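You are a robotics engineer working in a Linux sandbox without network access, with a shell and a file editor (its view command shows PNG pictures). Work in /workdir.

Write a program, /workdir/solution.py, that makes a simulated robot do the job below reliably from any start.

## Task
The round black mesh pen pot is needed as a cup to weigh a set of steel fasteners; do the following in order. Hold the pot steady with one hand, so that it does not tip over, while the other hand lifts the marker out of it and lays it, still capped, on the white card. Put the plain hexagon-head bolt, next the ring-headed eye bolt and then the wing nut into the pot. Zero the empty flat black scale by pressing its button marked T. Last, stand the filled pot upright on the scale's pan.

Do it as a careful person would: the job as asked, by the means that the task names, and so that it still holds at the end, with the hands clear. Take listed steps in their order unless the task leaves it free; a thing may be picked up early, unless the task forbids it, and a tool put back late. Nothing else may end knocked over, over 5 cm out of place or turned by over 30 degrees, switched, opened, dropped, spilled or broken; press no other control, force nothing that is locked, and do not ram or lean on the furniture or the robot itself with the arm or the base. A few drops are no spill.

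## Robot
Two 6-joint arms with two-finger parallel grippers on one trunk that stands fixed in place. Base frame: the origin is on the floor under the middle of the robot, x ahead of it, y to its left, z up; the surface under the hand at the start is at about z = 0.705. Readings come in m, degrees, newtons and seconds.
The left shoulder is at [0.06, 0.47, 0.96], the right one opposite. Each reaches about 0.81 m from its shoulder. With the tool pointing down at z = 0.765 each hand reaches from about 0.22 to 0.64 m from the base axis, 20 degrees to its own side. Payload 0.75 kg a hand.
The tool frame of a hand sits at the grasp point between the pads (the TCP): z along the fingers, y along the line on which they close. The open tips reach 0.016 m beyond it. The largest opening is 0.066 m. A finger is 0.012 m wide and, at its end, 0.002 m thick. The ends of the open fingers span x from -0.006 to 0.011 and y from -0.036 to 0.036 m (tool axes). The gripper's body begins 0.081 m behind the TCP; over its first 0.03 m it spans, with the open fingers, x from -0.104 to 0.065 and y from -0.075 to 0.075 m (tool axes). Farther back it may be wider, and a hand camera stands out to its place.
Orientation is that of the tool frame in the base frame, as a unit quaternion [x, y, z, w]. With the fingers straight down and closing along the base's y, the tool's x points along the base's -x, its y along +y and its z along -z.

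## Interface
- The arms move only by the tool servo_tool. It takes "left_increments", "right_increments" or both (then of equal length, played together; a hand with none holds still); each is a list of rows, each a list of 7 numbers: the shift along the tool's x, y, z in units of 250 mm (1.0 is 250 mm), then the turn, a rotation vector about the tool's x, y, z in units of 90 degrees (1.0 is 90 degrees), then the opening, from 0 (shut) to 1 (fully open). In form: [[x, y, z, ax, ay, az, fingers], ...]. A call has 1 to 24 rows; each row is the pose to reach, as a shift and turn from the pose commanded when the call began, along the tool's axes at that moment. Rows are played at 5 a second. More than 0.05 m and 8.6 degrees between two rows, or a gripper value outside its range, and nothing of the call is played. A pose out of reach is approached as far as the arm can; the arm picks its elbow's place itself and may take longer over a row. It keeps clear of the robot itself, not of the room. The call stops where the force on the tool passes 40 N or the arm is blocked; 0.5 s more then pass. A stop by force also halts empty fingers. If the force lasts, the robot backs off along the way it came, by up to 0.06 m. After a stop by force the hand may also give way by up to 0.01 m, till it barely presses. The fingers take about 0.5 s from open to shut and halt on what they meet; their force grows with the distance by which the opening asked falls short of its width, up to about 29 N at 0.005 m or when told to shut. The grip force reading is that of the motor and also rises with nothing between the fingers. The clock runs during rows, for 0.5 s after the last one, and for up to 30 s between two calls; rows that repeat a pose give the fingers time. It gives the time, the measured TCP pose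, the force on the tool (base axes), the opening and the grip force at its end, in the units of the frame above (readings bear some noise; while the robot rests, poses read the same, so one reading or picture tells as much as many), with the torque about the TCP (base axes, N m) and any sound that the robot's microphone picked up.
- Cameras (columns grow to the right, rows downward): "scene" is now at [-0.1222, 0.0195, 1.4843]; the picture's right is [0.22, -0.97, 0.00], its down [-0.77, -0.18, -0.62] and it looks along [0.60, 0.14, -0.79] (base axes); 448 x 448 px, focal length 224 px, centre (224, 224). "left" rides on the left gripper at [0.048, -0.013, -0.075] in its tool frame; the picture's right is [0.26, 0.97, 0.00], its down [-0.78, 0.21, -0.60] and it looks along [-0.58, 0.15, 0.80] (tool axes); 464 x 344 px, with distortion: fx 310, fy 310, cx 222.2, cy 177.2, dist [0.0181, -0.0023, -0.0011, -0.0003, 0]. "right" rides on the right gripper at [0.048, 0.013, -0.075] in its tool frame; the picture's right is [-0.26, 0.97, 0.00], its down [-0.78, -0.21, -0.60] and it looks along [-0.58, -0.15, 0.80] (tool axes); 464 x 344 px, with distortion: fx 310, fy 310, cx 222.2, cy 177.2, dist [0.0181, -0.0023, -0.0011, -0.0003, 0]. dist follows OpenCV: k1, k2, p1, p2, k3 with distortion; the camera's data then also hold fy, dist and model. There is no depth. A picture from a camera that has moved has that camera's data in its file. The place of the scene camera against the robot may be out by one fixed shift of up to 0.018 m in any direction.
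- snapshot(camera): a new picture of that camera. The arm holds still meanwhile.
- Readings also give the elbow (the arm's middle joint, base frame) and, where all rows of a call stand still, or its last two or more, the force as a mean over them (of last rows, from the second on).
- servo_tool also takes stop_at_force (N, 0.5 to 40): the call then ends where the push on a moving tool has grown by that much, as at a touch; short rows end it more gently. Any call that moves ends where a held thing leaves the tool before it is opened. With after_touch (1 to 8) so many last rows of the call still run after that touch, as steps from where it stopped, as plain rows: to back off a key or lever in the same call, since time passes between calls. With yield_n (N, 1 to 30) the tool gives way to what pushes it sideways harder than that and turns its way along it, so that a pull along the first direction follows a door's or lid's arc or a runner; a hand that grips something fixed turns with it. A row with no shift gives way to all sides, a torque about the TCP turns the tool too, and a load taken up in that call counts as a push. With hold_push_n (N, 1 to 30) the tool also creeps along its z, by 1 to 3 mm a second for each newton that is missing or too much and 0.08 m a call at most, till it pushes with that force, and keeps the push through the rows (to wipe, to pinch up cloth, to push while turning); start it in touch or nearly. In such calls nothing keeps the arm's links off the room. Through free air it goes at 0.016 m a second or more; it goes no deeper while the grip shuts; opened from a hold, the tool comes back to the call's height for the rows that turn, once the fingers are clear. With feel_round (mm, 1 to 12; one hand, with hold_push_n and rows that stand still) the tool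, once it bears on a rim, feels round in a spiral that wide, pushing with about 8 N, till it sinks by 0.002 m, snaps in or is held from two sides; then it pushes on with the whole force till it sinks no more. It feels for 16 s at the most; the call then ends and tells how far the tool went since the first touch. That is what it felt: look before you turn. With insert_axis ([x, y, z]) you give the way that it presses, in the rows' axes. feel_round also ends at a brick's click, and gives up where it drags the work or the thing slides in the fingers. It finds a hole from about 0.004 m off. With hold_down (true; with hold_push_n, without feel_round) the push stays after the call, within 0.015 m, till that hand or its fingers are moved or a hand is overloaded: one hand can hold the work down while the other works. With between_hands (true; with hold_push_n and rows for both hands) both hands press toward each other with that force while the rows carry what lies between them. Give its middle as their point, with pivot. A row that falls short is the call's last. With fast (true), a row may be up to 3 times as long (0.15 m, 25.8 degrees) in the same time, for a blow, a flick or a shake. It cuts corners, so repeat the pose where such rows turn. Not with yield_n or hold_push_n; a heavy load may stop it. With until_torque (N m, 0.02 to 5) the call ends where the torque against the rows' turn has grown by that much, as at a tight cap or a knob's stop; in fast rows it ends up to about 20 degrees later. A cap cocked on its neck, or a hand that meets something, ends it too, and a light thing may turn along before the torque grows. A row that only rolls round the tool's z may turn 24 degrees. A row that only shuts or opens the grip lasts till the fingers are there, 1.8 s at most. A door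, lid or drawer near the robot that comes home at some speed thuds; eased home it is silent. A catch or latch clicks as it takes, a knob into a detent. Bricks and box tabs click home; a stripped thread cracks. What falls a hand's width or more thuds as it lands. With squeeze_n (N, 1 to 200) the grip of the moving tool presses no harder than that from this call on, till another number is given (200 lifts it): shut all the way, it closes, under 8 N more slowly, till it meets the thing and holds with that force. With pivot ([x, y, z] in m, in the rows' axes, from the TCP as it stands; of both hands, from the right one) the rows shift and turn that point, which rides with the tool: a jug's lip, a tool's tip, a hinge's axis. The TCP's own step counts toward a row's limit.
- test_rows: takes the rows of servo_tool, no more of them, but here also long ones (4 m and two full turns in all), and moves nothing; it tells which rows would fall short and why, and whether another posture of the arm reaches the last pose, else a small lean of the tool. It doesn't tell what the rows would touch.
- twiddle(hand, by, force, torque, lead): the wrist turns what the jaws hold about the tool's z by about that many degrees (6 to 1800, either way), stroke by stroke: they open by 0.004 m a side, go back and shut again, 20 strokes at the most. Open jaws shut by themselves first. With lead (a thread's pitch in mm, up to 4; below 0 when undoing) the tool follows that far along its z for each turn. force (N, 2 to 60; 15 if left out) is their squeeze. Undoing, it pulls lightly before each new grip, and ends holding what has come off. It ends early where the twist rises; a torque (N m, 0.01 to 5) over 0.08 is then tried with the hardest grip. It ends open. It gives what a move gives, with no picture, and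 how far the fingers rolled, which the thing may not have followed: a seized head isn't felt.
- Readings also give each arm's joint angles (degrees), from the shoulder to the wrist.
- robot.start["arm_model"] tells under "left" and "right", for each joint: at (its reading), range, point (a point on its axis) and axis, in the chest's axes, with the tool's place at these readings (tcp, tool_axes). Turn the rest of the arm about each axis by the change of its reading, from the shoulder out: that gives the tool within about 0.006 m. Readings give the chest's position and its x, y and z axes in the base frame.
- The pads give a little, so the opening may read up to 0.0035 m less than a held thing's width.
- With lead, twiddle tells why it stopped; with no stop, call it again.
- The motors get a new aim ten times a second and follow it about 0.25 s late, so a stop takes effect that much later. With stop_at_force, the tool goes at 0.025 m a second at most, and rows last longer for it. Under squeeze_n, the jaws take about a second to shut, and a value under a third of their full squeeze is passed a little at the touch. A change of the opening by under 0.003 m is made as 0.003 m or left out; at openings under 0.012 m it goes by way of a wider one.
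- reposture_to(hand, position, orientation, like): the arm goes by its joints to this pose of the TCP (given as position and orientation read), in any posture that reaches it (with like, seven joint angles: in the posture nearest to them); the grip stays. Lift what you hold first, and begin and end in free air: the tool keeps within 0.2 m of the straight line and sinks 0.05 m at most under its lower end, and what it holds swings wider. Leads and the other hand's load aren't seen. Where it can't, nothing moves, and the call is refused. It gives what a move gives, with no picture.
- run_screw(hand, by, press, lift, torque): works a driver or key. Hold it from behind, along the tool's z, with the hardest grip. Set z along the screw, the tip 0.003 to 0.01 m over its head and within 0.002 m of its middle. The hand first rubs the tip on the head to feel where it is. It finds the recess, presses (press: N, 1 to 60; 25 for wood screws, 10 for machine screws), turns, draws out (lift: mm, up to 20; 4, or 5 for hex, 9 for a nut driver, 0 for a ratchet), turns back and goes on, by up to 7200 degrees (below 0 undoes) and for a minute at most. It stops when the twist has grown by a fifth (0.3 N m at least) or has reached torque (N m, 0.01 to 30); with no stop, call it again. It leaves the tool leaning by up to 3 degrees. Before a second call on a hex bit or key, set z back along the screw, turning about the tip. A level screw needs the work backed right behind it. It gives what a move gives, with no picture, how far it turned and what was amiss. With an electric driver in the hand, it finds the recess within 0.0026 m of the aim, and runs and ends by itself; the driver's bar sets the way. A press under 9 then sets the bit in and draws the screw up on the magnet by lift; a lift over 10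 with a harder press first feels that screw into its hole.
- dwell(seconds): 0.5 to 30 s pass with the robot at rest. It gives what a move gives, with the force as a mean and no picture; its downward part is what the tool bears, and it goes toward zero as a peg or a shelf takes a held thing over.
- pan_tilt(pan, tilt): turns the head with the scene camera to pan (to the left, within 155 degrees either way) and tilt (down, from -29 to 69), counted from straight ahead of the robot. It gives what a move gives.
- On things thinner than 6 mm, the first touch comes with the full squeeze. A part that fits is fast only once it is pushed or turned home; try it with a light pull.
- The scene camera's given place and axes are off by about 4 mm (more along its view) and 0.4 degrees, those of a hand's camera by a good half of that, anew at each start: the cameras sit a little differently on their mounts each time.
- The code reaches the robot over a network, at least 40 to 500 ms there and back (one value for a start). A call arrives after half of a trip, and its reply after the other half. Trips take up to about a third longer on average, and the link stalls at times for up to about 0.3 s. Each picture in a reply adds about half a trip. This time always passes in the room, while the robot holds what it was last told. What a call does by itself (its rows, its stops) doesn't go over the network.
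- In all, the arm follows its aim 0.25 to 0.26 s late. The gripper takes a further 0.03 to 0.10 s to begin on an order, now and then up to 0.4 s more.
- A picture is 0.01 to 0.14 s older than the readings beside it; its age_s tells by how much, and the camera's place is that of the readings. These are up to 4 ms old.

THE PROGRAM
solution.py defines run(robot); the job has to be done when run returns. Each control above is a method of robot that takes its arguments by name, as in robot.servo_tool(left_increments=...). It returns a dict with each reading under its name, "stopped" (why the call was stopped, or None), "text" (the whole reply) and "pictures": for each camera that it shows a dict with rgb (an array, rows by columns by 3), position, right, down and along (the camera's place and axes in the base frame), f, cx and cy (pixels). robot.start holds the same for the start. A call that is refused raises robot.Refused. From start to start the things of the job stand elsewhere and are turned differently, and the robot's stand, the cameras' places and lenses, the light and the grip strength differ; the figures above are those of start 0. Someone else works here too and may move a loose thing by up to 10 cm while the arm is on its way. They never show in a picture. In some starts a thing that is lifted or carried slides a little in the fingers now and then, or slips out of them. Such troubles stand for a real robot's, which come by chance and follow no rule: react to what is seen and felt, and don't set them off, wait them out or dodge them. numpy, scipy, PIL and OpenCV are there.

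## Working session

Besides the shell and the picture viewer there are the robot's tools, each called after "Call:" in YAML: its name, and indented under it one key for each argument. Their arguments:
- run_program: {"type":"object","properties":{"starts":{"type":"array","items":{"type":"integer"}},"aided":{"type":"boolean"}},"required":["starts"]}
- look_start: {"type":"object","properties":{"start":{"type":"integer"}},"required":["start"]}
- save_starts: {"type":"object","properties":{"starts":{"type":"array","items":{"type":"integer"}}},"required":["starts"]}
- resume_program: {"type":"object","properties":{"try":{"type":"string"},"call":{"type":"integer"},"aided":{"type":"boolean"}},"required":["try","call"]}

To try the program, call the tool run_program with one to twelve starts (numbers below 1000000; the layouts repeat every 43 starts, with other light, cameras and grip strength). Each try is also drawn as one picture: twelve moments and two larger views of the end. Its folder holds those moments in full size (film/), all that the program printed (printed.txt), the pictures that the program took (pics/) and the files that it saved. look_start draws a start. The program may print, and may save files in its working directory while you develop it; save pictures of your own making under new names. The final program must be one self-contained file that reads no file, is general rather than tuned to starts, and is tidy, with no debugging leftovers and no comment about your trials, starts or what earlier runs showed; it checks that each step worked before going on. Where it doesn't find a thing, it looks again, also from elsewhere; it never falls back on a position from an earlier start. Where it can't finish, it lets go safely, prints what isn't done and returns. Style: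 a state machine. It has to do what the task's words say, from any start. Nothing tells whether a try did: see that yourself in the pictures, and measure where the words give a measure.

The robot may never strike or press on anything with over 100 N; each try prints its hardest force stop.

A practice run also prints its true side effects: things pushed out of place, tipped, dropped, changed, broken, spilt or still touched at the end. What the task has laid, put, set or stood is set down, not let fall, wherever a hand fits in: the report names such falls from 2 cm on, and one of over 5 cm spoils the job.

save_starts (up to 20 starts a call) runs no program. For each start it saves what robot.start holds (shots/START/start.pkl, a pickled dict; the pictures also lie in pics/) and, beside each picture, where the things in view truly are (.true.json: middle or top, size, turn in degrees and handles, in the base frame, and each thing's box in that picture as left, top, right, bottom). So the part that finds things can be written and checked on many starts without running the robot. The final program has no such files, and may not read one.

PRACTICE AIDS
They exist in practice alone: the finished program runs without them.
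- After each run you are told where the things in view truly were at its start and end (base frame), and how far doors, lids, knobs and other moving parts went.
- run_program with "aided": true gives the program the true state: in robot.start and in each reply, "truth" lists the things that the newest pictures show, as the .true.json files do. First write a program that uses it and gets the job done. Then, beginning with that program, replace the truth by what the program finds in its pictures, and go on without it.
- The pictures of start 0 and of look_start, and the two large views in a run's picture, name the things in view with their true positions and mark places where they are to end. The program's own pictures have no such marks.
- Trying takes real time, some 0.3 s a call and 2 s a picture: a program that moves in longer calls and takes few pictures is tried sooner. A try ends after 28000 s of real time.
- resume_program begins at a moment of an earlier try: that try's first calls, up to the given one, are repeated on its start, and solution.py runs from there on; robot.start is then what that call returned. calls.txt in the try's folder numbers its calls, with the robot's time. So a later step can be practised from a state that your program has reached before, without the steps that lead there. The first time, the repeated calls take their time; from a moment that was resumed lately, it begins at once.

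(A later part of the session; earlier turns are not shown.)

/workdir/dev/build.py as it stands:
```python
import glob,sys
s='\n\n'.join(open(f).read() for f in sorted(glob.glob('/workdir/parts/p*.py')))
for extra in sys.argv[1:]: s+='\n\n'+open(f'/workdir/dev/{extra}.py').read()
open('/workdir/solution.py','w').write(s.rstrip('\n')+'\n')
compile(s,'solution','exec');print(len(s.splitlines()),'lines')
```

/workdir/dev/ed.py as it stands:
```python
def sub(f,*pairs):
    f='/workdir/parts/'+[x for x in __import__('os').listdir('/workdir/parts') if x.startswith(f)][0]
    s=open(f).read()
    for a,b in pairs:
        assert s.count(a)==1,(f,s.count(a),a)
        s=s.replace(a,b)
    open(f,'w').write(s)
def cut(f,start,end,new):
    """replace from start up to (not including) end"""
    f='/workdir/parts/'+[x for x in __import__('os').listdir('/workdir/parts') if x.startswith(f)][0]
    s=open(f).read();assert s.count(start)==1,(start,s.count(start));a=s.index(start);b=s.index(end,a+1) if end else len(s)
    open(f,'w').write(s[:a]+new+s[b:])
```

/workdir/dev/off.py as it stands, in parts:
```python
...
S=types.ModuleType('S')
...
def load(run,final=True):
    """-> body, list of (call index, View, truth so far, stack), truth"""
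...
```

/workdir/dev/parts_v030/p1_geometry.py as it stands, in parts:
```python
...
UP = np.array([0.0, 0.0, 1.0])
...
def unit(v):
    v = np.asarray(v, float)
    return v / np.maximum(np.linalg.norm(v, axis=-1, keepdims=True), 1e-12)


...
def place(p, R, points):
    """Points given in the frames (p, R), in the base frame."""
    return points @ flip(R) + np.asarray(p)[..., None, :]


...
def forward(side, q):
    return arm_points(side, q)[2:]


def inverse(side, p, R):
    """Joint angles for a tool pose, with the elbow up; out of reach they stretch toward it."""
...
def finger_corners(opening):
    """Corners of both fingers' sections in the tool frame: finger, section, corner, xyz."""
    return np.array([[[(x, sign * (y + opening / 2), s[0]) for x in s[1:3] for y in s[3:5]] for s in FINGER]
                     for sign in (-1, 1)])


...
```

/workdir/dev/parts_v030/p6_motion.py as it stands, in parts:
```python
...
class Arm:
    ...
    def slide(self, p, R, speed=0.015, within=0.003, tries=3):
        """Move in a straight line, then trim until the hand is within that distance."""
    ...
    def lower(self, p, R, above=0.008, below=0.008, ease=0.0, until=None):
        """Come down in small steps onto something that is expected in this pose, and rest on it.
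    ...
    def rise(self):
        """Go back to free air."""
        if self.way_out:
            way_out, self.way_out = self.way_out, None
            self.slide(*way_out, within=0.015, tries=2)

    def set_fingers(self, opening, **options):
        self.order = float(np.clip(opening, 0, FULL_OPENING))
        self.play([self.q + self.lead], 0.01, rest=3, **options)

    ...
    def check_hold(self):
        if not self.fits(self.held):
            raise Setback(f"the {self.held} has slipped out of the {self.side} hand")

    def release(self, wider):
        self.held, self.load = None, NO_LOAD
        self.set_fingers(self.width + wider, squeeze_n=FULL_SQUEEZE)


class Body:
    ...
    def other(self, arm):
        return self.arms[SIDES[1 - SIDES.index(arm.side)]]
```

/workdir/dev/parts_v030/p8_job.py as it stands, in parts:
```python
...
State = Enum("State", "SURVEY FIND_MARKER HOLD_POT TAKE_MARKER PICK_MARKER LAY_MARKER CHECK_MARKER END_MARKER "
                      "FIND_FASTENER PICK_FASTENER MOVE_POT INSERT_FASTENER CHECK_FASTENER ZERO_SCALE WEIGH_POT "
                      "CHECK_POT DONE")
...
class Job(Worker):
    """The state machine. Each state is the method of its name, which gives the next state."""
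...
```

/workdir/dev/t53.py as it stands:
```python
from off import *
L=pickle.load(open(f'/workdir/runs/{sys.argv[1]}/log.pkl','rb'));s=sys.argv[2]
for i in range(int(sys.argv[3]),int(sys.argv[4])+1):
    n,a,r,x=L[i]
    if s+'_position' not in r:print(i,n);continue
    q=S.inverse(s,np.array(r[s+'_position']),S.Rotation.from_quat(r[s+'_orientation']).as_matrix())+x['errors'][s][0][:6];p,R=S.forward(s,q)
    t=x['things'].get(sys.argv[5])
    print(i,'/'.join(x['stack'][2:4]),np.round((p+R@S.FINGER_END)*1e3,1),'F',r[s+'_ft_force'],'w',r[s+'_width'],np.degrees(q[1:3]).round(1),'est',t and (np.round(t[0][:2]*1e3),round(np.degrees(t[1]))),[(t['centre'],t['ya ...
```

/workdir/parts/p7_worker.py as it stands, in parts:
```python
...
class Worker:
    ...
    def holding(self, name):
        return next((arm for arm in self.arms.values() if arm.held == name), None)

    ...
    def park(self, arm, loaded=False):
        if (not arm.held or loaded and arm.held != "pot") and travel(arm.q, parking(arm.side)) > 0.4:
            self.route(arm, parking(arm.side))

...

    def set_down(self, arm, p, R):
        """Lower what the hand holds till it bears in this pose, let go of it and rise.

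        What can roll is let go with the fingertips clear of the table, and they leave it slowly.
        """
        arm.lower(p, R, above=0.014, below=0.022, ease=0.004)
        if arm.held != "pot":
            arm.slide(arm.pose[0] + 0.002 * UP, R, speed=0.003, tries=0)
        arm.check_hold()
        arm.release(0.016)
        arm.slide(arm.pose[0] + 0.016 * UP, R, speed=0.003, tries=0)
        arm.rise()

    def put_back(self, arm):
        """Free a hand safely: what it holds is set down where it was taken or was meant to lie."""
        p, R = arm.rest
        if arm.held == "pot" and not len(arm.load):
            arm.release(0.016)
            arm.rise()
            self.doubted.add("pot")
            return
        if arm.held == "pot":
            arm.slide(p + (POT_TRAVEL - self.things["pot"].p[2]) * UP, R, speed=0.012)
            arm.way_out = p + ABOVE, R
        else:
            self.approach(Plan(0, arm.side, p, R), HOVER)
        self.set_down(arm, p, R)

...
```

```bash
cd /workdir/dev; python3 pics.py 033_start385 4 0.9 70 84 89 91 94 95 106 107; cp s.png s1.png; python3 pics.py 033_start388 4 0.9 57 59 83 85 88 95 97 100 127 129 133; cp s.png s2.png; python3 t53.py 033_start385 left 66 83 marker | cut -c1-120;  python3 t53.py 033_start385 right 66 83 marker | cut -c1-120
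```

```text
66 take_marker [482.4  40.4 784.2] F [-1.5, -0.9, 2.7] w 0.0046 [52.8 65.8] est None [] 
67 route/go [482.7  40.5 784.2] F [-1.6, 0.4, 3.0] w 0.0046 [52.8 65.7] est None [] 
68 route/go [482.8  40.6 784.2] F [-0.7, 0.8, 2.7] w 0.0046 [52.8 65.7] est None [] 
69 approach/lay_marker [482.7  40.7 784. ] F [-1.1, 0.9, 3.1] w 0.0046 [52.8 65.8] est None [] 
70 snapshot
71 lower/set_down [482.8  40.7 784. ] F [-0.5, 0.6, 2.8] w 0.0046 [52.8 65.7] est None [] 
72 lower/set_down [482.8  40.7 784. ] F [-0.3, 0.2, 2.8] w 0.0046 [52.8 65.7] est None [] 
73 lower/set_down [482.8  40.7 784. ] F [-1.0, 0.8, 3.5] w 0.0046 [52.8 65.7] est None [] 
74 lower/set_down [482.9  40.7 784. ] F [-0.6, 0.9, 3.3] w 0.0046 [52.8 65.7] est None [] 
75 lower/set_down [482.9  40.8 784. ] F [-0.2, 0.1, 3.1] w 0.0046 [52.8 65.7] est None [] 
76 lower/set_down [482.9  40.8 783.9] F [0.3, 0.3, 2.7] w 0.0046 [52.8 65.7] est None [] 
77 lower/set_down [482.9  40.8 783.9] F [-0.5, 0.1, 2.6] w 0.0046 [52.8 65.7] est None [] 
78 set_down/lay_marker [483.   40.8 783.9] F [-0.1, 0.4, 2.7] w 0.0046 [52.8 65.7] est None [] 
79 set_down/lay_marker [483.   40.8 784. ] F [-0.1, 0.4, 3.1] w 0.0046 [52.8 65.7] est None [] 
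80 release/set_down [483.1  40.8 783.9] F [-0.4, 0.5, 2.4] w 0.0046 [52.8 65.7] est None [] 
81 set_down/lay_marker [483.1  40.8 784. ] F [-0.2, -0.4, 2.2] w 0.0046 [52.9 65.7] est None [] 
82 rise/set_down [483.1  40.8 784. ] F [-0.1, 0.9, 2.8] w 0.0046 [52.9 65.7] est None [] 
83 route/go [483.2  40.9 784. ] F [0.5, 0.0, 2.6] w 0.0046 [52.9 65.6] est None [] 
66 take_marker [376.8  73.2 935.9] F [10.5, 12.3, -9.8] w 0.0192 [ 31.8 100.4] est None [] 
67 route/go [310.9  13.9 869.2] F [-9.2, -13.1, 3.1] w 0.019 [ 24.9 103.9] est None [] 
68 route/go [358.3  61.2 801.8] F [-8.7, -14.7, 5.0] w 0.019 [40.7 86. ] est None [] 
69 approach/lay_marker [358.5  61.8 760.3] F [-10.3, -14.3, 5.6] w 0.019 [45.9 85.5] est None [] 
70 snapshot
71 lower/set_down [355.8  64.1 723.2] F [-8.6, -12.7, 9.4] w 0.019 [51.  83.5] est None [] 
72 lower/set_down [355.9  64.1 720.9] F [-7.7, -11.1, 9.1] w 0.019 [51.4 83.4] est None [] 
73 lower/set_down [359.   64.5 718.6] F [-5.3, -9.5, 8.4] w 0.019 [51.8 83.2] est None [] 
74 lower/set_down [358.3  65.  716.7] F [-5.8, -8.1, 7.8] w 0.019 [52.1 83.1] est None [] 
75 lower/set_down [356.9  65.  715.4] F [-8.6, -10.8, 10.0] w 0.019 [52.2 83. ] est None [] 
76 lower/set_down [356.8  65.7 715.3] F [-7.6, -10.5, 12.0] w 0.019 [52.3 83. ] est None [] 
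77 lower/set_down [357.1  65.9 715.2] F [-10.2, -11.4, 12.2] w 0.019 [52.4 82.8] est None [] 
78 set_down/lay_marker [357.2  65.7 715.3] F [2.7, 1.3, 2.7] w 0.019 [52.4 82.6] est None [] 
79 set_down/lay_marker [357.2  65.4 715.5] F [8.0, 9.5, -10.4] w 0.019 [52.4 82.4] est None [] 
80 release/set_down [358.6  67.7 720.1] F [-0.1, -1.5, 2.0] w 0.0346 [52.  82.4] est None [] 
81 set_down/lay_marker [358.6  64.9 729.3] F [9.6, 12.5, -14.3] w 0.0348 [50.4 83. ] est None [] 
82 rise/set_down [354.7  61.5 790.9] F [10.4, 15.3, -10.9] w 0.0348 [41.9 85.9] est None [] 
83 route/go [342.8  77.7 848.9] F [-9.5, -23.0, -0.7] w 0.066 [43.4 64.8] est None [] 
```

View /workdir/dev/s1.png

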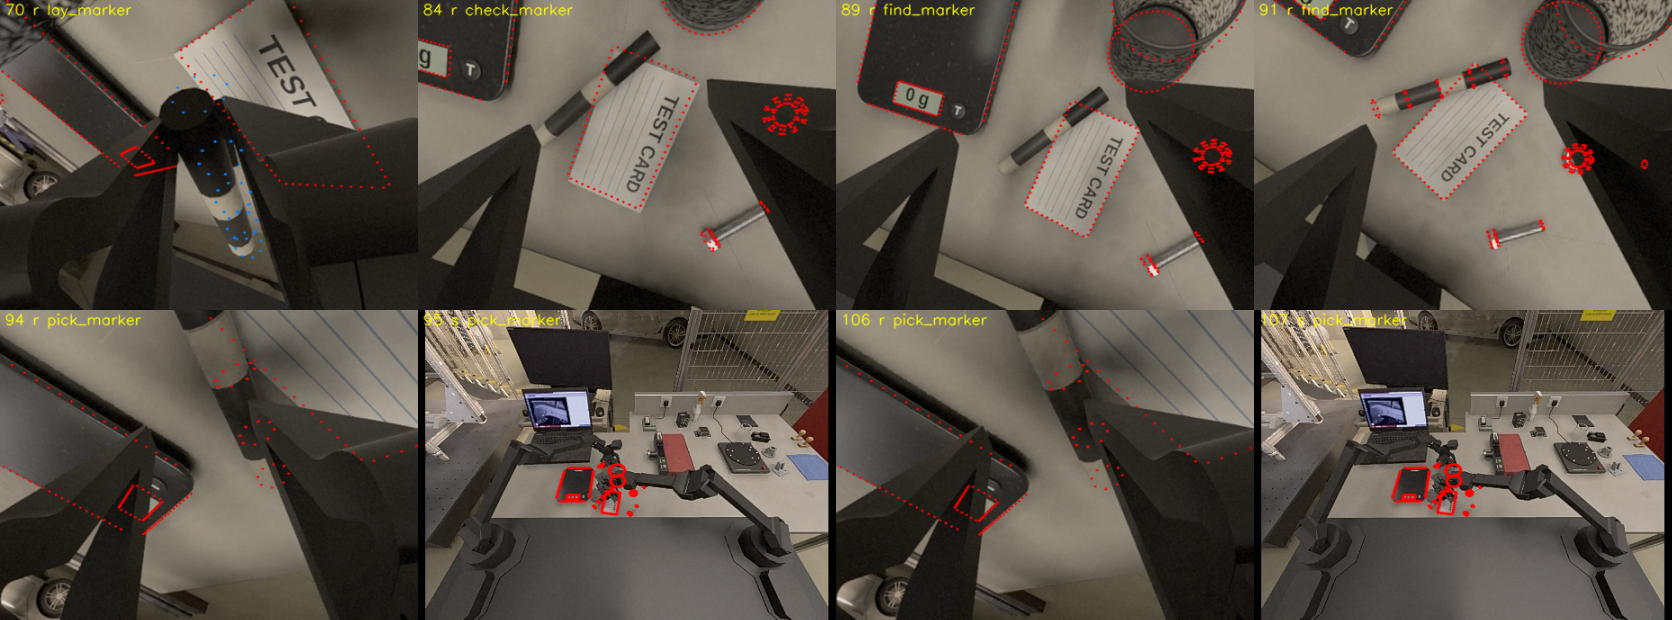

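View /workdir/dev/s2.png

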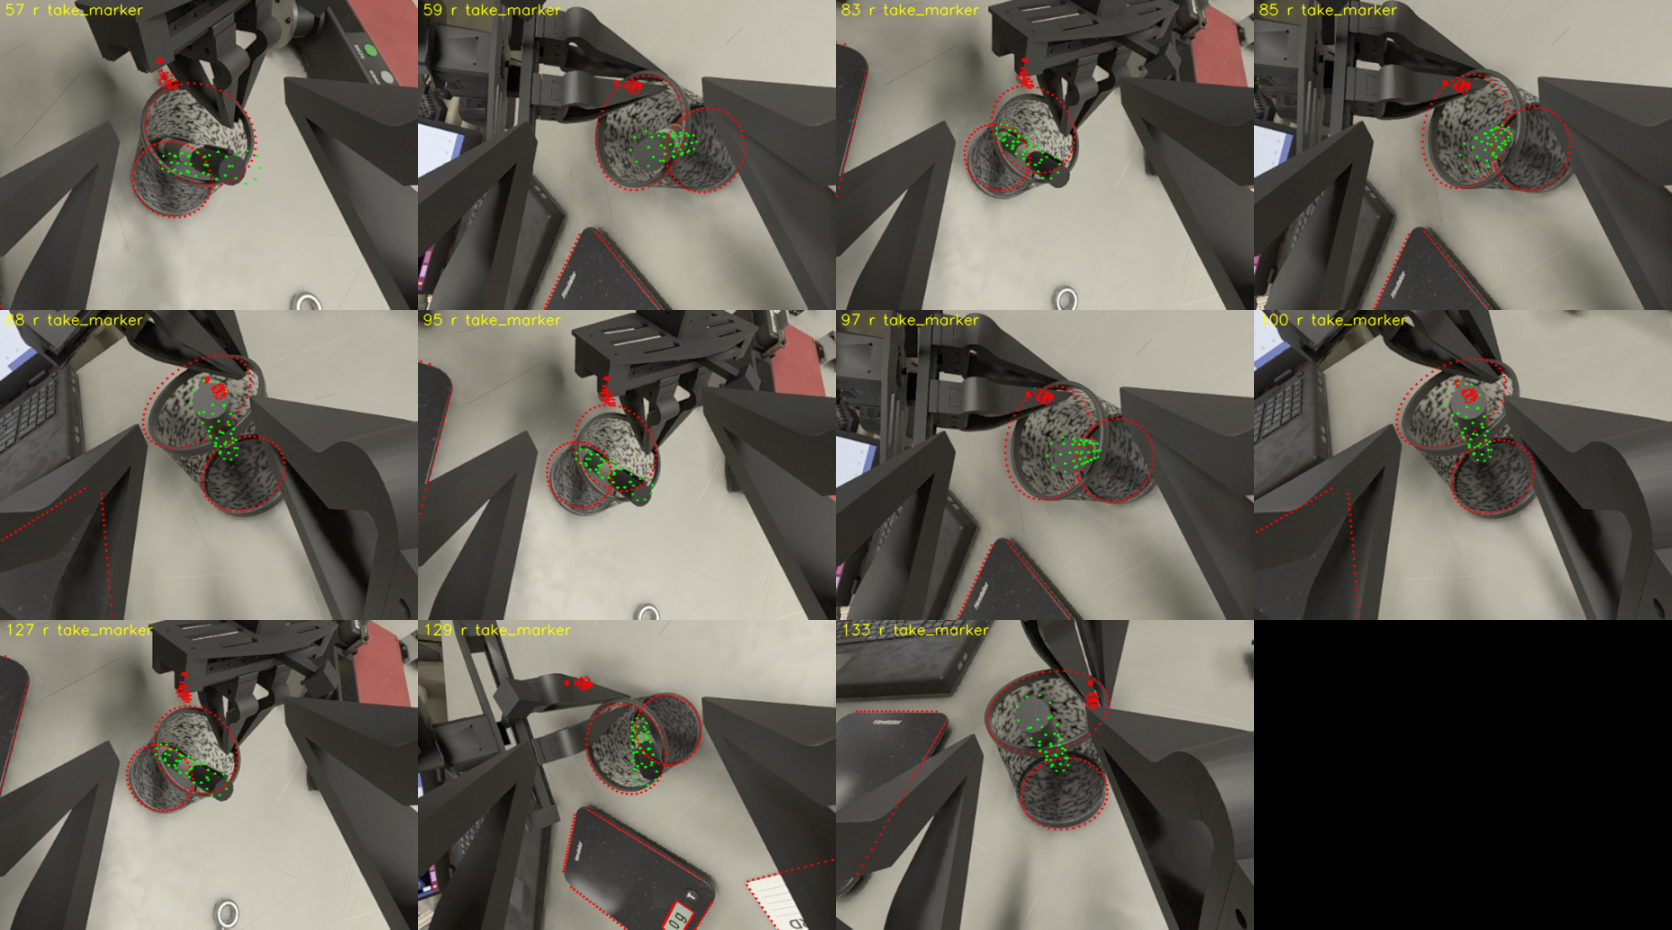

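```bash
cd /workdir/dev; cat > t57.py <<'EOF'
"""marker release: hand geometry and what the marker and the card did"""
from off import *
rows=[]
for d in sum([sorted(glob.glob('/workdir/runs/%s_*'%b)) for b in sys.argv[1:]],[]):
    try:L=pickle.load(open(d+'/log.pkl','rb'))
    except Exception:continue
    for i,(n,k,r,x) in enumerate(L):
        if not(x and 'release' in x['stack'] and 'lay_marker' in x['stack']):continue
        s='left' if 'left_increments' in k else 'right'
        def pose(r):
            q=S.inverse(s,np.array(r[s+'_position']),S.Rotation.from_quat(r[s+'_orientation']).as_matrix())+x['errors'][s][0][:6];return S.forward(s,q)
        P=[pose(L[j][2]) for j in range(i-3,i+2)];z=[1e3*(p+R@S.FINGER_END)[2] for p,R in P]
        p,R=P[2];load=L[i-1][3]['arms'][s][1];pts=S.place(p,R,load);mid=pts.mean(0);ax=np.linalg.svd(pts-mid,full_matrices=False)[2][0];side=S.unit(np.cross(ax,S.UP))
        side*=np.sign(side@R[:,1]*R[2,1])   # toward the higher finger
        low=lambda j,w:1e3*(S.place(*P[j],S.finger_corners(w)[:,0].reshape(-1,3))[:,2].min()-.706)
        j=i
        while j<len(L) and not(L[j][0]=='snapshot' and 'check_marker' in L[j][3]['stack']):j+=1
        if j>=len(L):continue
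        c0=x['things']['card'];m=None
        for jj in range(j+1,min(j+14,len(L))):
            if 'marker' in L[jj][3]['things']:m=L[jj][3]['things']['marker'];break
        if m is None:continue
        c1=L[j+1][3]['things']['card']
        dyaw=(np.degrees(m[1]-np.arctan2(ax[1],ax[0]))+90)%180-90
        rows.append((abs((m[0]-mid)@side),'%s %s roll %2.0f slope %3.0f | rise before %4.1f jump %4.1f | low shut %4.1f open %4.1f | card %4.1f | marker side %5.1f turn %4.0f'%(d[-8:],s[0],np.degrees(np.arcsin(abs(R[2,1]))),np.degrees(np.arcsin(abs(ax[2]))),z[2]-z[0],z[3]-z[2],low(2,L[i-1][2][s+'_width']),low(3,r[s+'_width']),1e3*(c1[0]-c0[0])@side,1e3*(m[0]-mid)@side,dyaw)))
for _,t in sorted(rows):print(t)
EOF
python3 t57.py 024 025 028 030 033
```

```text
start310 l roll  0 slope   0 | rise before  0.4 jump  0.1 | low shut  2.3 open  2.5 | card -1.8 | marker side  -0.1 turn   -1
start337 r roll 12 slope   0 | rise before  1.9 jump -0.1 | low shut  3.2 open  1.5 | card -1.3 | marker side  -0.2 turn    1
start335 l roll 12 slope   0 | rise before  1.0 jump  0.7 | low shut  2.5 open  1.6 | card -5.4 | marker side   0.2 turn    1
start383 r roll 12 slope   0 | rise before  1.3 jump  1.1 | low shut  4.2 open  3.8 | card -1.2 | marker side  -0.2 turn    1
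start325 l roll  0 slope   0 | rise before  0.6 jump  0.5 | low shut  1.8 open  2.4 | card  0.2 | marker side  -0.3 turn    0
start338 l roll 12 slope   0 | rise before  0.5 jump  1.9 | low shut  0.3 open  0.6 | card -4.2 | marker side   0.3 turn    0
start311 r roll 24 slope   0 | rise before  1.3 jump  2.5 | low shut  2.6 open  1.9 | card -0.4 | marker side  -0.4 turn   -0
start307 r roll 12 slope   0 | rise before  0.2 jump  1.2 | low shut  1.5 open  1.1 | card -6.8 | marker side   0.4 turn    0
start342 r roll 24 slope   0 | rise before  0.5 jump  2.6 | low shut -0.6 open -1.4 | card -0.1 | marker side   0.5 turn    2
start369 r roll  0 slope   0 | rise before -0.1 jump -0.1 | low shut  7.5 open  7.3 | card -0.8 | marker side  -0.5 turn    1
start339 r roll 12 slope   0 | rise before  0.8 jump  0.7 | low shut  1.7 open  0.8 | card -4.5 | marker side  -0.5 turn    4
start381 l roll 12 slope   0 | rise before  2.4 jump  0.5 | low shut  3.8 open  2.6 | card  3.7 | marker side  -0.7 turn    0
start354 r roll  0 slope   0 | rise before  0.6 jump  0.4 | low shut  3.9 open  4.3 | card  0.0 | marker side  -0.8 turn    1
start316 r roll 12 slope   0 | rise before  1.9 jump  0.8 | low shut  4.5 open  3.6 | card -1.0 | marker side  -1.0 turn    1
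start384 r roll  0 slope   0 | rise before  1.7 jump -1.4 | low shut  5.7 open  4.3 | card -0.4 | marker side  -1.1 turn    0
start313 l roll 12 slope   0 | rise before  0.8 jump  0.9 | low shut  1.8 open  1.1 | card -7.0 | marker side  -1.1 turn    1
start318 r roll  0 slope   0 | rise before -0.1 jump -0.5 | low shut  4.9 open  4.4 | card  0.5 | marker side   1.1 turn    1
start334 l roll  0 slope   0 | rise before  0.4 jump  0.4 | low shut  5.3 open  5.7 | card  0.9 | marker side  -1.2 turn    0
start352 r roll 12 slope   0 | rise before  1.1 jump  1.6 | low shut  1.8 open  1.8 | card -4.3 | marker side  -1.9 turn    1
start322 r roll 24 slope   0 | rise before  1.2 jump  2.6 | low shut -2.4 open -3.1 | card  0.5 | marker side  -1.9 turn    4
start340 r roll 12 slope   0 | rise before  1.0 jump  1.6 | low shut  3.4 open  3.5 | card -4.5 | marker side  -2.0 turn    0
start330 r roll  0 slope   0 | rise before  1.3 jump  0.4 | low shut  3.8 open  4.2 | card -3.3 | marker side  -2.0 turn    1
start389 l roll 24 slope   0 | rise before  0.4 jump  1.3 | low shut  0.7 open -1.2 | card  2.1 | marker side   2.3 turn    5
start331 l roll  0 slope   0 | rise before  0.9 jump  0.5 | low shut  1.7 open  2.1 | card  1.8 | marker side   2.4 turn   -0
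start326 r roll  0 slope   0 | rise before -0.0 jump  0.0 | low shut  4.6 open  4.6 | card -3.1 | marker side  -2.6 turn   -0
start314 r roll 12 slope   0 | rise before  0.9 jump  1.1 | low shut  1.1 open  0.6 | card -4.6 | marker side  -2.6 turn   -1
start309 r roll 12 slope   0 | rise before  0.6 jump  1.6 | low shut  2.7 open  2.7 | card -5.6 | marker side  -2.9 turn    1
start390 r roll  0 slope   0 | rise before  0.1 jump  0.0 | low shut  2.3 open  2.3 | card -5.1 | marker side  -3.0 turn   -2
start315 r roll 12 slope   0 | rise before  0.2 jump  1.1 | low shut  1.2 open  0.7 | card -5.3 | marker side   3.1 turn    2
start328 r roll 12 slope   0 | rise before  1.3 jump  1.3 | low shut  2.2 open  1.8 | card  0.7 | marker side  -3.1 turn   -0
start319 l roll 23 slope   0 | rise before  0.3 jump  3.4 | low shut  1.5 open  1.6 | card -3.0 | marker side   3.9 turn    1
start387 r roll 12 slope   0 | rise before  0.7 jump  2.2 | low shut  2.0 open  2.5 | card -4.2 | marker side  -4.2 turn    2
start324 l roll 12 slope   0 | rise before  2.6 jump  0.5 | low shut  3.6 open  2.5 | card  3.5 | marker side  -4.6 turn   -0
start346 l roll 24 slope   0 | rise before  3.2 jump  0.3 | low shut  2.4 open -0.6 | card  0.8 | marker side   5.0 turn    1
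start302 r roll  0 slope   0 | rise before -0.3 jump  1.7 | low shut  3.6 open  5.1 | card -0.4 | marker side   5.1 turn    2
start343 r roll 12 slope   0 | rise before  0.6 jump  1.4 | low shut  3.2 open  2.9 | card -5.4 | marker side  -5.2 turn    0
start380 r roll 12 slope   0 | rise before  0.9 jump  0.3 | low shut  2.5 open  1.2 | card  1.3 | marker side  -5.2 turn    1
start303 l roll 24 slope   0 | rise before  0.9 jump  1.7 | low shut  1.1 open -0.4 | card -5.0 | marker side   5.7 turn   -2
start301 r roll 12 slope   1 | rise before  0.4 jump  2.2 | low shut  3.1 open  3.7 | card -3.0 | marker side  -5.9 turn    0
start386 r roll 12 slope   0 | rise before  0.3 jump  1.9 | low shut  1.6 open  1.9 | card  1.6 | marker side  -5.9 turn    2
start305 r roll  0 slope   0 | rise before -0.0 jump  0.3 | low shut  2.8 open  3.0 | card -0.0 | marker side   6.3 turn    5
start321 r roll  0 slope   0 | rise before  1.1 jump  0.1 | low shut  4.3 open  4.4 | card  1.4 | marker side   6.4 turn   -3
start373 r roll  1 slope   0 | rise before  0.3 jump  0.4 | low shut  3.6 open  4.0 | card -0.0 | marker side  -6.6 turn   -0
start332 r roll 24 slope   0 | rise before  0.4 jump  1.3 | low shut  2.3 open  0.4 | card -3.8 | marker side  -7.0 turn   -4
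start382 r roll 12 slope   0 | rise before  0.5 jump  1.5 | low shut  2.5 open  2.4 | card -6.1 | marker side   7.1 turn   -1
start333 r roll  0 slope   0 | rise before  0.3 jump  0.2 | low shut  2.7 open  2.8 | card  0.2 | marker side   7.7 turn    3
start385 r roll 12 slope   0 | rise before  0.3 jump  0.2 | low shut  5.6 open  4.1 | card -4.5 | marker side   8.0 turn   -1
start304 r roll  0 slope   0 | rise before  0.5 jump -0.0 | low shut  2.3 open  2.3 | card -0.1 | marker side  -8.3 turn   -2
start308 r roll 12 slope   0 | rise before  0.9 jump  1.4 | low shut  2.0 open  1.7 | card -3.4 | marker side   8.5 turn   -0
start320 r roll  0 slope   0 | rise before  0.3 jump -0.4 | low shut  3.1 open  2.6 | card  2.4 | marker side  -8.7 turn   -2
start388 r roll  0 slope   0 | rise before  1.5 jump -0.4 | low shut  3.2 open  2.8 | card  4.9 | marker side   9.0 turn   -5
start323 r roll 24 slope   0 | rise before  1.2 jump  1.8 | low shut  3.5 open  2.1 | card -1.7 | marker side   9.1 turn   -1
start306 l roll  0 slope   0 | rise before  2.6 jump  1.3 | low shut  4.7 open  6.0 | card  3.2 | marker side   9.2 turn    1
start341 r roll  0 slope   0 | rise before  0.4 jump  0.9 | low shut  3.5 open  4.3 | card -5.0 | marker side  -9.4 turn   -5
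start391 r roll  0 slope   0 | rise before  0.8 jump  0.2 | low shut  3.8 open  4.0 | card -0.4 | marker side   9.5 turn    4
start329 r roll  1 slope   0 | rise before  1.0 jump  0.2 | low shut  3.3 open  3.5 | card  4.1 | marker side   9.7 turn    4
start317 r roll 12 slope   0 | rise before  0.9 jump  1.1 | low shut  3.1 open  2.6 | card -4.0 | marker side  10.8 turn   -2
start327 r roll 12 slope   0 | rise before  4.0 jump  0.8 | low shut  4.8 open  3.8 | card -0.8 | marker side  13.6 turn    4
start336 r roll 24 slope   0 | rise before  0.0 jump  3.2 | low shut -0.4 open -0.4 | card -0.3 | marker side  15.4 turn    3
start312 r roll 24 slope   0 | rise before  0.9 jump  2.9 | low shut  1.9 open  1.7 | card -4.0 | marker side  17.0 turn    1
start385 r roll 36 slope   0 | rise before  0.3 jump  4.6 | low shut  1.0 open  0.9 | card -4.0 | marker side  41.6 turn   -0
start354 r roll 24 slope   0 | rise before  0.9 jump  3.0 | low shut  2.3 open  2.0 | card -6.8 | marker side  64.3 turn   -6
```

```bash
cd /workdir/dev; cat > /tmp/e.py <<'EOF'
import sys; sys.path.insert(0,'/workdir/dev')
from ed import *
cut('p7','    def set_down(self, arm, p, R):','    def put_back','''    def set_down(self, arm, p, R):
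        """Lower what the hand holds till it bears in this pose, let go of it and rise.

        What can roll is let go with the fingertips clear of the table, and comes to rest between the
        fingers before they open wide and leave it slowly.
        """
        arm.lower(p, R, above=0.014, below=0.022, ease=0.004)
        rolls, wide = arm.held != "pot", arm.width + 0.016
        if rolls:
            arm.slide(arm.pose[0] + 0.002 * UP, R, speed=0.003, tries=0)
        arm.check_hold()
        arm.release(0.005 if rolls else 0.016)
        if rolls:
            arm.set_fingers(wide)
        arm.slide(arm.pose[0] + 0.016 * UP, R, speed=0.003, tries=0)
        arm.rise()

''')
EOF
python3 /tmp/e.py
cat > mk.py <<'EOF'
# dev hook: the marker alone
def _end(self):
    if holder := self.holding("pot"):
        self.park(self.body.other(holder));self.put_back(holder)
    return State.DONE
Job.end_marker=_end
EOF
sed -i "s/P=\[pose(L\[j\]\[2\]) for j in range(i-3,i+2)\]/P=[pose(L[j][2]) for j in range(i-3,i+2)];P[3]=P[4] if 'set_fingers' in L[i+1][3]['stack'] else P[3]/" t57.py
cd /workdir; python3 dev/build.py mk harness
```

```text
2447 lines
```

Call:
run_program:
  starts: [385,354,336,312,323,332]
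  aided: true

```text
start 385: the program ran to its end; ended at 229 s after 91 calls; force stops 0; side effects: none; picture: runs/034_start385/film.png
truly, at the start (base frame, m): pen pot middle [0.45, 0.05, 0.754], turned -90.0 degrees; test card middle [0.315, 0.084, 0.706], turned 173.0 degrees; bolt middle [0.261, -0.032, 0.714], turned -40.0 degrees; eye bolt middle [0.378, -0.057, 0.709], turned -60.0 degrees; wing nut middle [0.555, 0.153, 0.715], turned 126.0 degrees; parts scale pan top [0.438, 0.28, 0.723], turned -90.0 degrees; marker cap middle [0.419, 0.05, 0.816], turned -180.0 degrees; scanner scan key middle [0.538, -0.211, 0.775], slid to -0.0 (shut 0.0, open 0.002); parts scale middle [0.42, 0.28, 0.714], turned -90.0 degrees; battery latch middle [0.705, -0.206, 0.811], turned to 0.0 degrees (shut 0.0, open 90.0); red scanner panel middle [0.62, -0.251, 0.755], turned -90.0 degrees; laptop space key middle [0.698, 0.495, 0.738], slid to -0.0 (shut 0.0, open 0.002)
truly, at the end (base frame, m): pen pot middle [0.452, 0.046, 0.754], turned -85.0 degrees; marker middle [0.318, 0.093, 0.716], turned -52.0 degrees; test card middle [0.314, 0.082, 0.706], turned 172.0 degrees; bolt middle [0.261, -0.032, 0.714], turned -40.0 degrees; eye bolt middle [0.378, -0.057, 0.709], turned -60.0 degrees; parts scale pan top [0.438, 0.28, 0.723], turned -90.0 degrees; parts scale middle [0.42, 0.28, 0.714], turned -90.0 degrees; scanner power key middle [0.498, -0.211, 0.775], slid to -0.0 (shut 0.0, open 0.002); lens shutter middle [0.607, -0.376, 0.742], slid to 0.0 (shut 0.0, open 0.034)
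truly, parts that move: scanner scan key slides from 0 (shut) to 2 (open) mm: -0 at the start, -0 to -0 on the way, -0 at the end; battery latch turns from 0 (shut) to 90 (open) degrees: 0 at the start, 0 to 0 on the way, 0 at the end; laptop space key slides from 0 (shut) to 2 (open) mm: -0 at the start, -0 to -0 on the way, -0 at the end; parts scale tare button slides from 0 (shut) to 2 (open) mm: -0 at the start, -0 to -0 on the way, -0 at the end; laptop lid turns from 0 (shut) to 110 (open) degrees: 110.2 at the start, 110.2 to 110.2 on the way, 110.2 at the end; scanner power key slides from 0 (shut) to 2 (open) mm: -0 at the start, -0 to -0 on the way, -0 at the end; lens shutter slides from 0 (shut) to 34 (open) mm: 0 at the start, 0 to 0 on the way, 0 at the end
Not done: the marker is not on the card; the bolt is not in the pot; the eye bolt is not in the pot; the wing nut is not in the pot; the scale is not zeroed; the pot is not on the scale
calls 92 pics 21 cpu 44 moves 0

start 354: the program ran to its end; ended at 254 s after 90 calls; force stops 0; side effects: none; picture: runs/034_start354/film.png
truly, at the start (base frame, m): pen pot middle [0.495, 0.071, 0.754], turned -45.0 degrees; marker middle [0.487, 0.063, 0.768], turned -135.0 degrees; test card middle [0.337, -0.015, 0.706], turned -133.0 degrees; bolt middle [0.376, -0.138, 0.714], turned 137.0 degrees; eye bolt middle [0.561, -0.157, 0.709], turned -67.0 degrees; wing nut middle [0.667, 0.157, 0.715], turned 78.0 degrees; parts scale tare button middle [0.289, 0.113, 0.724], slid to -0.0 (shut 0.0, open 0.002); parts scale pan top [0.324, 0.225, 0.723], turned -45.0 degrees; marker cap middle [0.473, 0.049, 0.816], turned -135.0 degrees; parts scale middle [0.311, 0.212, 0.714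], turned -45.0 degrees
truly, at the end (base frame, m): pen pot middle [0.493, 0.072, 0.754], turned -45.0 degrees; marker middle [0.35, -0.012, 0.716], turned -33.0 degrees; test card middle [0.342, -0.015, 0.706], turned -133.0 degrees; eye bolt middle [0.561, -0.157, 0.709], turned -67.0 degrees; parts scale pan top [0.324, 0.225, 0.723], turned -45.0 degrees; laptop space key middle [0.355, 0.561, 0.738], slid to -0.0 (shut 0.0, open 0.002); laptop middle [0.385, 0.553, 0.725], turned -42.0 degrees; laptop lid middle [0.533, 0.671, 0.872], turned to 110.2 degrees (shut 0.0, open 110.0); parts scale middle [0.311, 0.212, 0.714], turned -45.0 degrees
truly, parts that move: parts scale tare button slides from 0 (shut) to 2 (open) mm: -0 at the start, -0 to -0 on the way, -0 at the end; laptop space key slides from 0 (shut) to 2 (open) mm: -0 at the start, -0 to -0 on the way, -0 at the end; laptop lid turns from 0 (shut) to 110 (open) degrees: 110.2 at the start, 110.2 to 110.2 on the way, 110.2 at the end; scanner power key slides from 0 (shut) to 2 (open) mm: -0 at the start, -0 to -0 on the way, -0 at the end; scanner scan key slides from 0 (shut) to 2 (open) mm: -0 at the start, -0 to -0 on the way, -0 at the end; battery latch turns from 0 (shut) to 90 (open) degrees: 0 at the start, 0 to 0 on the way, 0 at the end; laptop enter key slides from 0 (shut) to 2 (open) mm: -0 at the start, -0 to -0 on the way, -0 at the end; laptop power key slides from 0 (shut) to 2 (open) mm: -0 at the start, -0 to -0 on the way, -0 at the end
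Not done: the marker is not on the card; the bolt is not in the pot; the eye bolt is not in the pot; the wing nut is not in the pot; the scale is not zeroed; the pot is not on the scale
calls 91 pics 21 cpu 38 moves 0

start 336: the program ran to its end; ended at 245 s after 92 calls; force stops 0; side effects: none; picture: runs/034_start336/film.png
truly, at the start (base frame, m): pen pot middle [0.495, 0.071, 0.754], turned -45.0 degrees; marker middle [0.487, 0.063, 0.768], turned -135.0 degrees; test card middle [0.252, -0.018, 0.706], turned 49.0 degrees; bolt middle [0.429, -0.074, 0.714], turned -174.0 degrees; eye bolt middle [0.524, -0.128, 0.709], turned 27.0 degrees; wing nut middle [0.513, 0.278, 0.715], turned -169.0 degrees; parts scale pan top [0.324, 0.225, 0.723], turned -45.0 degrees; marker cap middle [0.473, 0.049, 0.816], turned -135.0 degrees; parts scale middle [0.311, 0.212, 0.714], turned -45.0 degrees; scanner power key middle [0.714, -0.08, 0.775], slid to -0.0 (shut 0.0, open 0.002)
truly, at the end (base frame, m): pen pot middle [0.495, 0.067, 0.754], turned -41.0 degrees; marker middle [0.251, -0.012, 0.716], turned -179.0 degrees; test card middle [0.252, -0.018, 0.706], turned 48.0 degrees; bolt middle [0.429, -0.074, 0.714], turned -174.0 degrees; eye bolt middle [0.524, -0.128, 0.709], turned 27.0 degrees; parts scale pan top [0.324, 0.225, 0.723], turned -45.0 degrees; laptop space key middle [0.355, 0.561, 0.738], slid to -0.0 (shut 0.0, open 0.002); laptop middle [0.385, 0.553, 0.725], turned -42.0 degrees; laptop enter key middle [0.482, 0.497, 0.738], slid to -0.0 (shut 0.0, open 0.002); laptop lid middle [0.533, 0.671, 0.872], turned to 110.2 degrees (shut 0.0, open 110.0); parts scale middle [0.311, 0.212, 0.714], turned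 -45.0 degrees
truly, parts that move: scanner power key slides from 0 (shut) to 2 (open) mm: -0 at the start, -0 to -0 on the way, -0 at the end; laptop space key slides from 0 (shut) to 2 (open) mm: -0 at the start, -0 to -0 on the way, -0 at the end; laptop lid turns from 0 (shut) to 110 (open) degrees: 110.2 at the start, 110.2 to 110.2 on the way, 110.2 at the end; laptop enter key slides from 0 (shut) to 2 (open) mm: -0 at the start, -0 to -0 on the way, -0 at the end; parts scale tare button slides from 0 (shut) to 2 (open) mm: -0 at the start, -0 to -0 on the way, -0 at the end; scanner scan key slides from 0 (shut) to 2 (open) mm: -0 at the start, -0 to -0 on the way, -0 at the end; battery latch turns from 0 (shut) to 90 (open) degrees: 0 at the start, 0 to 0 on the way, 0 at the end; laptop power key slides from 0 (shut) to 2 (open) mm: -0 at the start, -0 to -0 on the way, -0 at the end
Not done: the marker is not on the card; the bolt is not in the pot; the eye bolt is not in the pot; the wing nut is not in the pot; the scale is not zeroed; the pot is not on the scale
calls 93 pics 21 cpu 36 moves 0

start 312: the program ran to its end; ended at 286 s after 100 calls; force stops 0; side effects: none; picture: runs/034_start312/film.png
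truly, at the start (base frame, m): pen pot middle [0.495, 0.071, 0.754], turned -45.0 degrees; marker middle [0.487, 0.063, 0.768], turned -135.0 degrees; test card middle [0.38, -0.03, 0.706], turned 45.0 degrees; bolt middle [0.577, -0.198, 0.714], turned 66.0 degrees; eye bolt middle [0.542, -0.012, 0.709], turned 15.0 degrees; wing nut middle [0.602, 0.253, 0.715], turned 39.0 degrees; parts scale pan top [0.324, 0.225, 0.723], turned -45.0 degrees; marker cap middle [0.473, 0.049, 0.816], turned -135.0 degrees; parts scale middle [0.311, 0.212, 0.714], turned -45.0 degrees; laptop enter key middle [0.482, 0.497, 0.738], slid to -0.0 (shut 0.0, open 0.002); laptop middle [0.385, 0.553, 0.725], turned -42.0 degrees; laptop space key middle [0.355, 0.561, 0.738], slid to -0.0 (shut 0.0, open 0.002); scanner power key middle [0.714, -0.08, 0.775], slid to -0.0 (shut 0.0, open 0.002)
truly, at the end (base frame, m): pen pot middle [0.496, 0.071, 0.754], turned -45.0 degrees; marker middle [0.385, -0.013, 0.718], turned 64.0 degrees; test card middle [0.384, -0.029, 0.706], turned 44.0 degrees; bolt middle [0.577, -0.198, 0.714], turned 66.0 degrees; eye bolt middle [0.542, -0.012, 0.709], turned 15.0 degrees; parts scale pan top [0.324, 0.225, 0.723], turned -45.0 degrees; laptop space key middle [0.355, 0.561, 0.738], slid to -0.0 (shut 0.0, open 0.002); laptop middle [0.385, 0.553, 0.725], turned -42.0 degrees; laptop lid middle [0.533, 0.671, 0.872], turned to 110.2 degrees (shut 0.0, open 110.0); parts scale middle [0.311, 0.212, 0.714], turned -45.0 degrees
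truly, parts that move: laptop enter key slides from 0 (shut) to 2 (open) mm: -0 at the start, -0 to -0 on the way, -0 at the end; laptop space key slides from 0 (shut) to 2 (open) mm: -0 at the start, -0 to -0 on the way, -0 at the end; scanner power key slides from 0 (shut) to 2 (open) mm: -0 at the start, -0 to -0 on the way, -0 at the end; laptop lid turns from 0 (shut) to 110 (open) degrees: 110.2 at the start, 110.2 to 110.2 on the way, 110.2 at the end; parts scale tare button slides from 0 (shut) to 2 (open) mm: -0 at the start, -0 to -0 on the way, -0 at the end; battery latch turns from 0 (shut) to 90 (open) degrees: 0 at the start, 0 to 0 on the way, 0 at the end; scanner scan key slides from 0 (shut) to 2 (open) mm: -0 at the start, -0 to -0 on the way, -0 at the end; laptop escape key slides from 0 (shut) to 2 (open) mm: -0 at the start, -0 to -0 on the way, -0 at the end
Not done: the marker is not on the card; the bolt is not in the pot; the eye bolt is not in the pot; the wing nut is not in the pot; the scale is not zeroed; the pot is not on the scale
calls 101 pics 21 cpu 33 moves 0

start 323: the program ran to its end; ended at 228 s after 90 calls; force stops 0; side effects: none; picture: runs/034_start323/film.png
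truly, at the start (base frame, m): pen pot middle [0.45, 0.05, 0.754], turned -90.0 degrees; test card middle [0.3, 0.06, 0.706], turned -39.0 degrees; bolt middle [0.405, -0.053, 0.714], turned -98.0 degrees; eye bolt middle [0.338, -0.211, 0.709], turned 124.0 degrees; parts scale pan top [0.438, 0.28, 0.723], turned -90.0 degrees; parts scale middle [0.42, 0.28, 0.714], turned -90.0 degrees; scanner power key middle [0.498, -0.211, 0.775], slid to -0.0 (shut 0.0, open 0.002); scanner scan key middle [0.538, -0.211, 0.775], slid to -0.0 (shut 0.0, open 0.002); laptop enter key middle [0.742, 0.36, 0.738], slid to -0.0 (shut 0.0, open 0.002); laptop space key middle [0.698, 0.496, 0.738], slid to -0.0 (shut 0.0, open 0.002); laptop middle [0.714, 0.468, 0.725], turned -87.0 degrees
truly, at the end (base frame, m): pen pot middle [0.453, 0.049, 0.754], turned -89.0 degrees; marker middle [0.296, 0.067, 0.716], turned 32.0 degrees; test card middle [0.293, 0.057, 0.706], turned -39.0 degrees; bolt middle [0.405, -0.053, 0.714], turned -98.0 degrees; eye bolt middle [0.338, -0.211, 0.709], turned 124.0 degrees; parts scale pan top [0.438, 0.28, 0.723], turned -90.0 degrees; parts scale middle [0.42, 0.28, 0.714], turned -90.0 degrees; scanner power key middle [0.498, -0.211, 0.775], slid to -0.0 (shut 0.0, open 0.002); lens shutter middle [0.607, -0.376, 0.742], slid to 0.0 (shut 0.0, open 0.034)
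truly, parts that move: scanner power key slides from 0 (shut) to 2 (open) mm: -0 at the start, -0 to -0 on the way, -0 at the end; scanner scan key slides from 0 (shut) to 2 (open) mm: -0 at the start, -0 to -0 on the way, -0 at the end; laptop enter key slides from 0 (shut) to 2 (open) mm: -0 at the start, -0 to -0 on the way, -0 at the end; laptop space key slides from 0 (shut) to 2 (open) mm: -0 at the start, -0 to -0 on the way, -0 at the end; parts scale tare button slides from 0 (shut) to 2 (open) mm: -0 at the start, -0 to -0 on the way, -0 at the end; battery latch turns from 0 (shut) to 90 (open) degrees: 0 at the start, 0 to 0 on the way, 0 at the end; laptop lid turns from 0 (shut) to 110 (open) degrees: 110.2 at the start, 110.2 to 110.2 on the way, 110.2 at the end; lens shutter slides from 0 (shut) to 34 (open) mm: 0 at the start, 0 to 0 on the way, 0 at the end
Not done: the marker is not on the card; the bolt is not in the pot; the eye bolt is not in the pot; the wing nut is not in the pot; the scale is not zeroed; the pot is not on the scale
calls 91 pics 21 cpu 33 moves 0

start 332: the program ran to its end; ended at 279 s after 95 calls; force stops 0; side effects: none; picture: runs/034_start332/film.png
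truly, at the start (base frame, m): pen pot middle [0.5, 0.1, 0.754], turned -90.0 degrees; marker middle [0.489, 0.1, 0.768], turned -180.0 degrees; test card middle [0.328, 0.176, 0.706], turned 12.0 degrees; bolt middle [0.44, 0.0, 0.714], turned 157.0 degrees; eye bolt middle [0.366, -0.105, 0.709], turned -35.0 degrees; wing nut middle [0.55, 0.203, 0.715], turned -167.0 degrees; parts scale tare button middle [0.384, 0.275, 0.724], slid to -0.0 (shut 0.0, open 0.002); parts scale pan top [0.488, 0.33, 0.723], turned -90.0 degrees; marker cap middle [0.469, 0.1, 0.816], turned -180.0 degrees; scanner power key middle [0.548, -0.161, 0.775], slid to -0.0 (shut 0.0, open 0.002); scanner scan key middle [0.588, -0.161, 0.775], slid to -0.0 (shut 0.0, open 0.002)
truly, at the end (base frame, m): pen pot middle [0.5, 0.097, 0.754], turned -87.0 degrees; marker middle [0.333, 0.181, 0.716], turned -48.0 degrees; test card middle [0.33, 0.179, 0.706], turned 11.0 degrees; bolt middle [0.44, 0.0, 0.714], turned 157.0 degrees; eye bolt middle [0.366, -0.105, 0.709], turned -35.0 degrees; wing nut middle [0.55, 0.203, 0.715], turned -167.0 degrees; parts scale pan top [0.488, 0.33, 0.723], turned -90.0 degrees; parts scale middle [0.47, 0.33, 0.714], turned -90.0 degrees; marker cap middle [0.294, 0.148, 0.716], turned -48.0 degrees
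truly, parts that move: parts scale tare button slides from 0 (shut) to 2 (open) mm: -0 at the start, -0 to -0 on the way, -0 at the end; scanner power key slides from 0 (shut) to 2 (open) mm: -0 at the start, -0 to -0 on the way, -0 at the end; scanner scan key slides from 0 (shut) to 2 (open) mm: -0 at the start, -0 to -0 on the way, -0 at the end; laptop space key slides from 0 (shut) to 2 (open) mm: -0 at the start, -0 to -0 on the way, -0 at the end; laptop lid turns from 0 (shut) to 110 (open) degrees: 110.2 at the start, 110.2 to 110.2 on the way, 110.2 at the end; battery latch turns from 0 (shut) to 90 (open) degrees: 0 at the start, 0 to 0 on the way, 0 at the end; laptop enter key slides from 0 (shut) to 2 (open) mm: -0 at the start, -0 to -0 on the way, -0 at the end; laptop power key slides from 0 (shut) to 2 (open) mm: -0 at the start, -0 to -0 on the way, -0 at the end
Not done: the marker is not on the card; the bolt is not in the pot; the eye bolt is not in the pot; the wing nut is not in the pot; the scale is not zeroed; the pot is not on the scale
calls 96 pics 21 cpu 41 moves 0
```

```bash
cd /workdir/dev; python3 t57.py 034
```

```text
start323 r roll 12 slope   0 | rise before  0.5 jump  1.1 | low shut  2.7 open  3.3 | card -8.4 | marker side   0.2 turn   -4
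start336 r roll 24 slope   0 | rise before  0.4 jump  3.1 | low shut -0.3 open  1.9 | card -0.2 | marker side   1.5 turn   -3
start332 r roll 24 slope   0 | rise before  0.3 jump  1.6 | low shut  1.3 open  1.9 | card  0.5 | marker side   2.7 turn   -0
start312 r roll 12 slope   0 | rise before  1.1 jump  1.9 | low shut  2.3 open  3.8 | card -2.4 | marker side   4.9 turn    3
start354 r roll 24 slope   0 | rise before  0.4 jump  3.1 | low shut  1.9 open  4.0 | card -4.3 | marker side  -7.9 turn   -6
start385 r roll 24 slope   1 | rise before -0.1 jump  3.4 | low shut -0.9 open  1.4 | card -1.3 | marker side   8.0 turn    1
```

```bash
cd /workdir; python3 dev/build.py; python3 dev/lint.py; grep -n "truth\|pickle\|open(\|Tap\|_wing\|_end(" solution.py; tail -5 solution.py; md5sum solution.py; cp solution.py dev/clean_v2.py
```

```text
2413 lines
        return State.CHECK_MARKER


def run(robot):
    Job(robot).run()
2a6e1978d613b7ed79b83e613e61f7aa  solution.py
```

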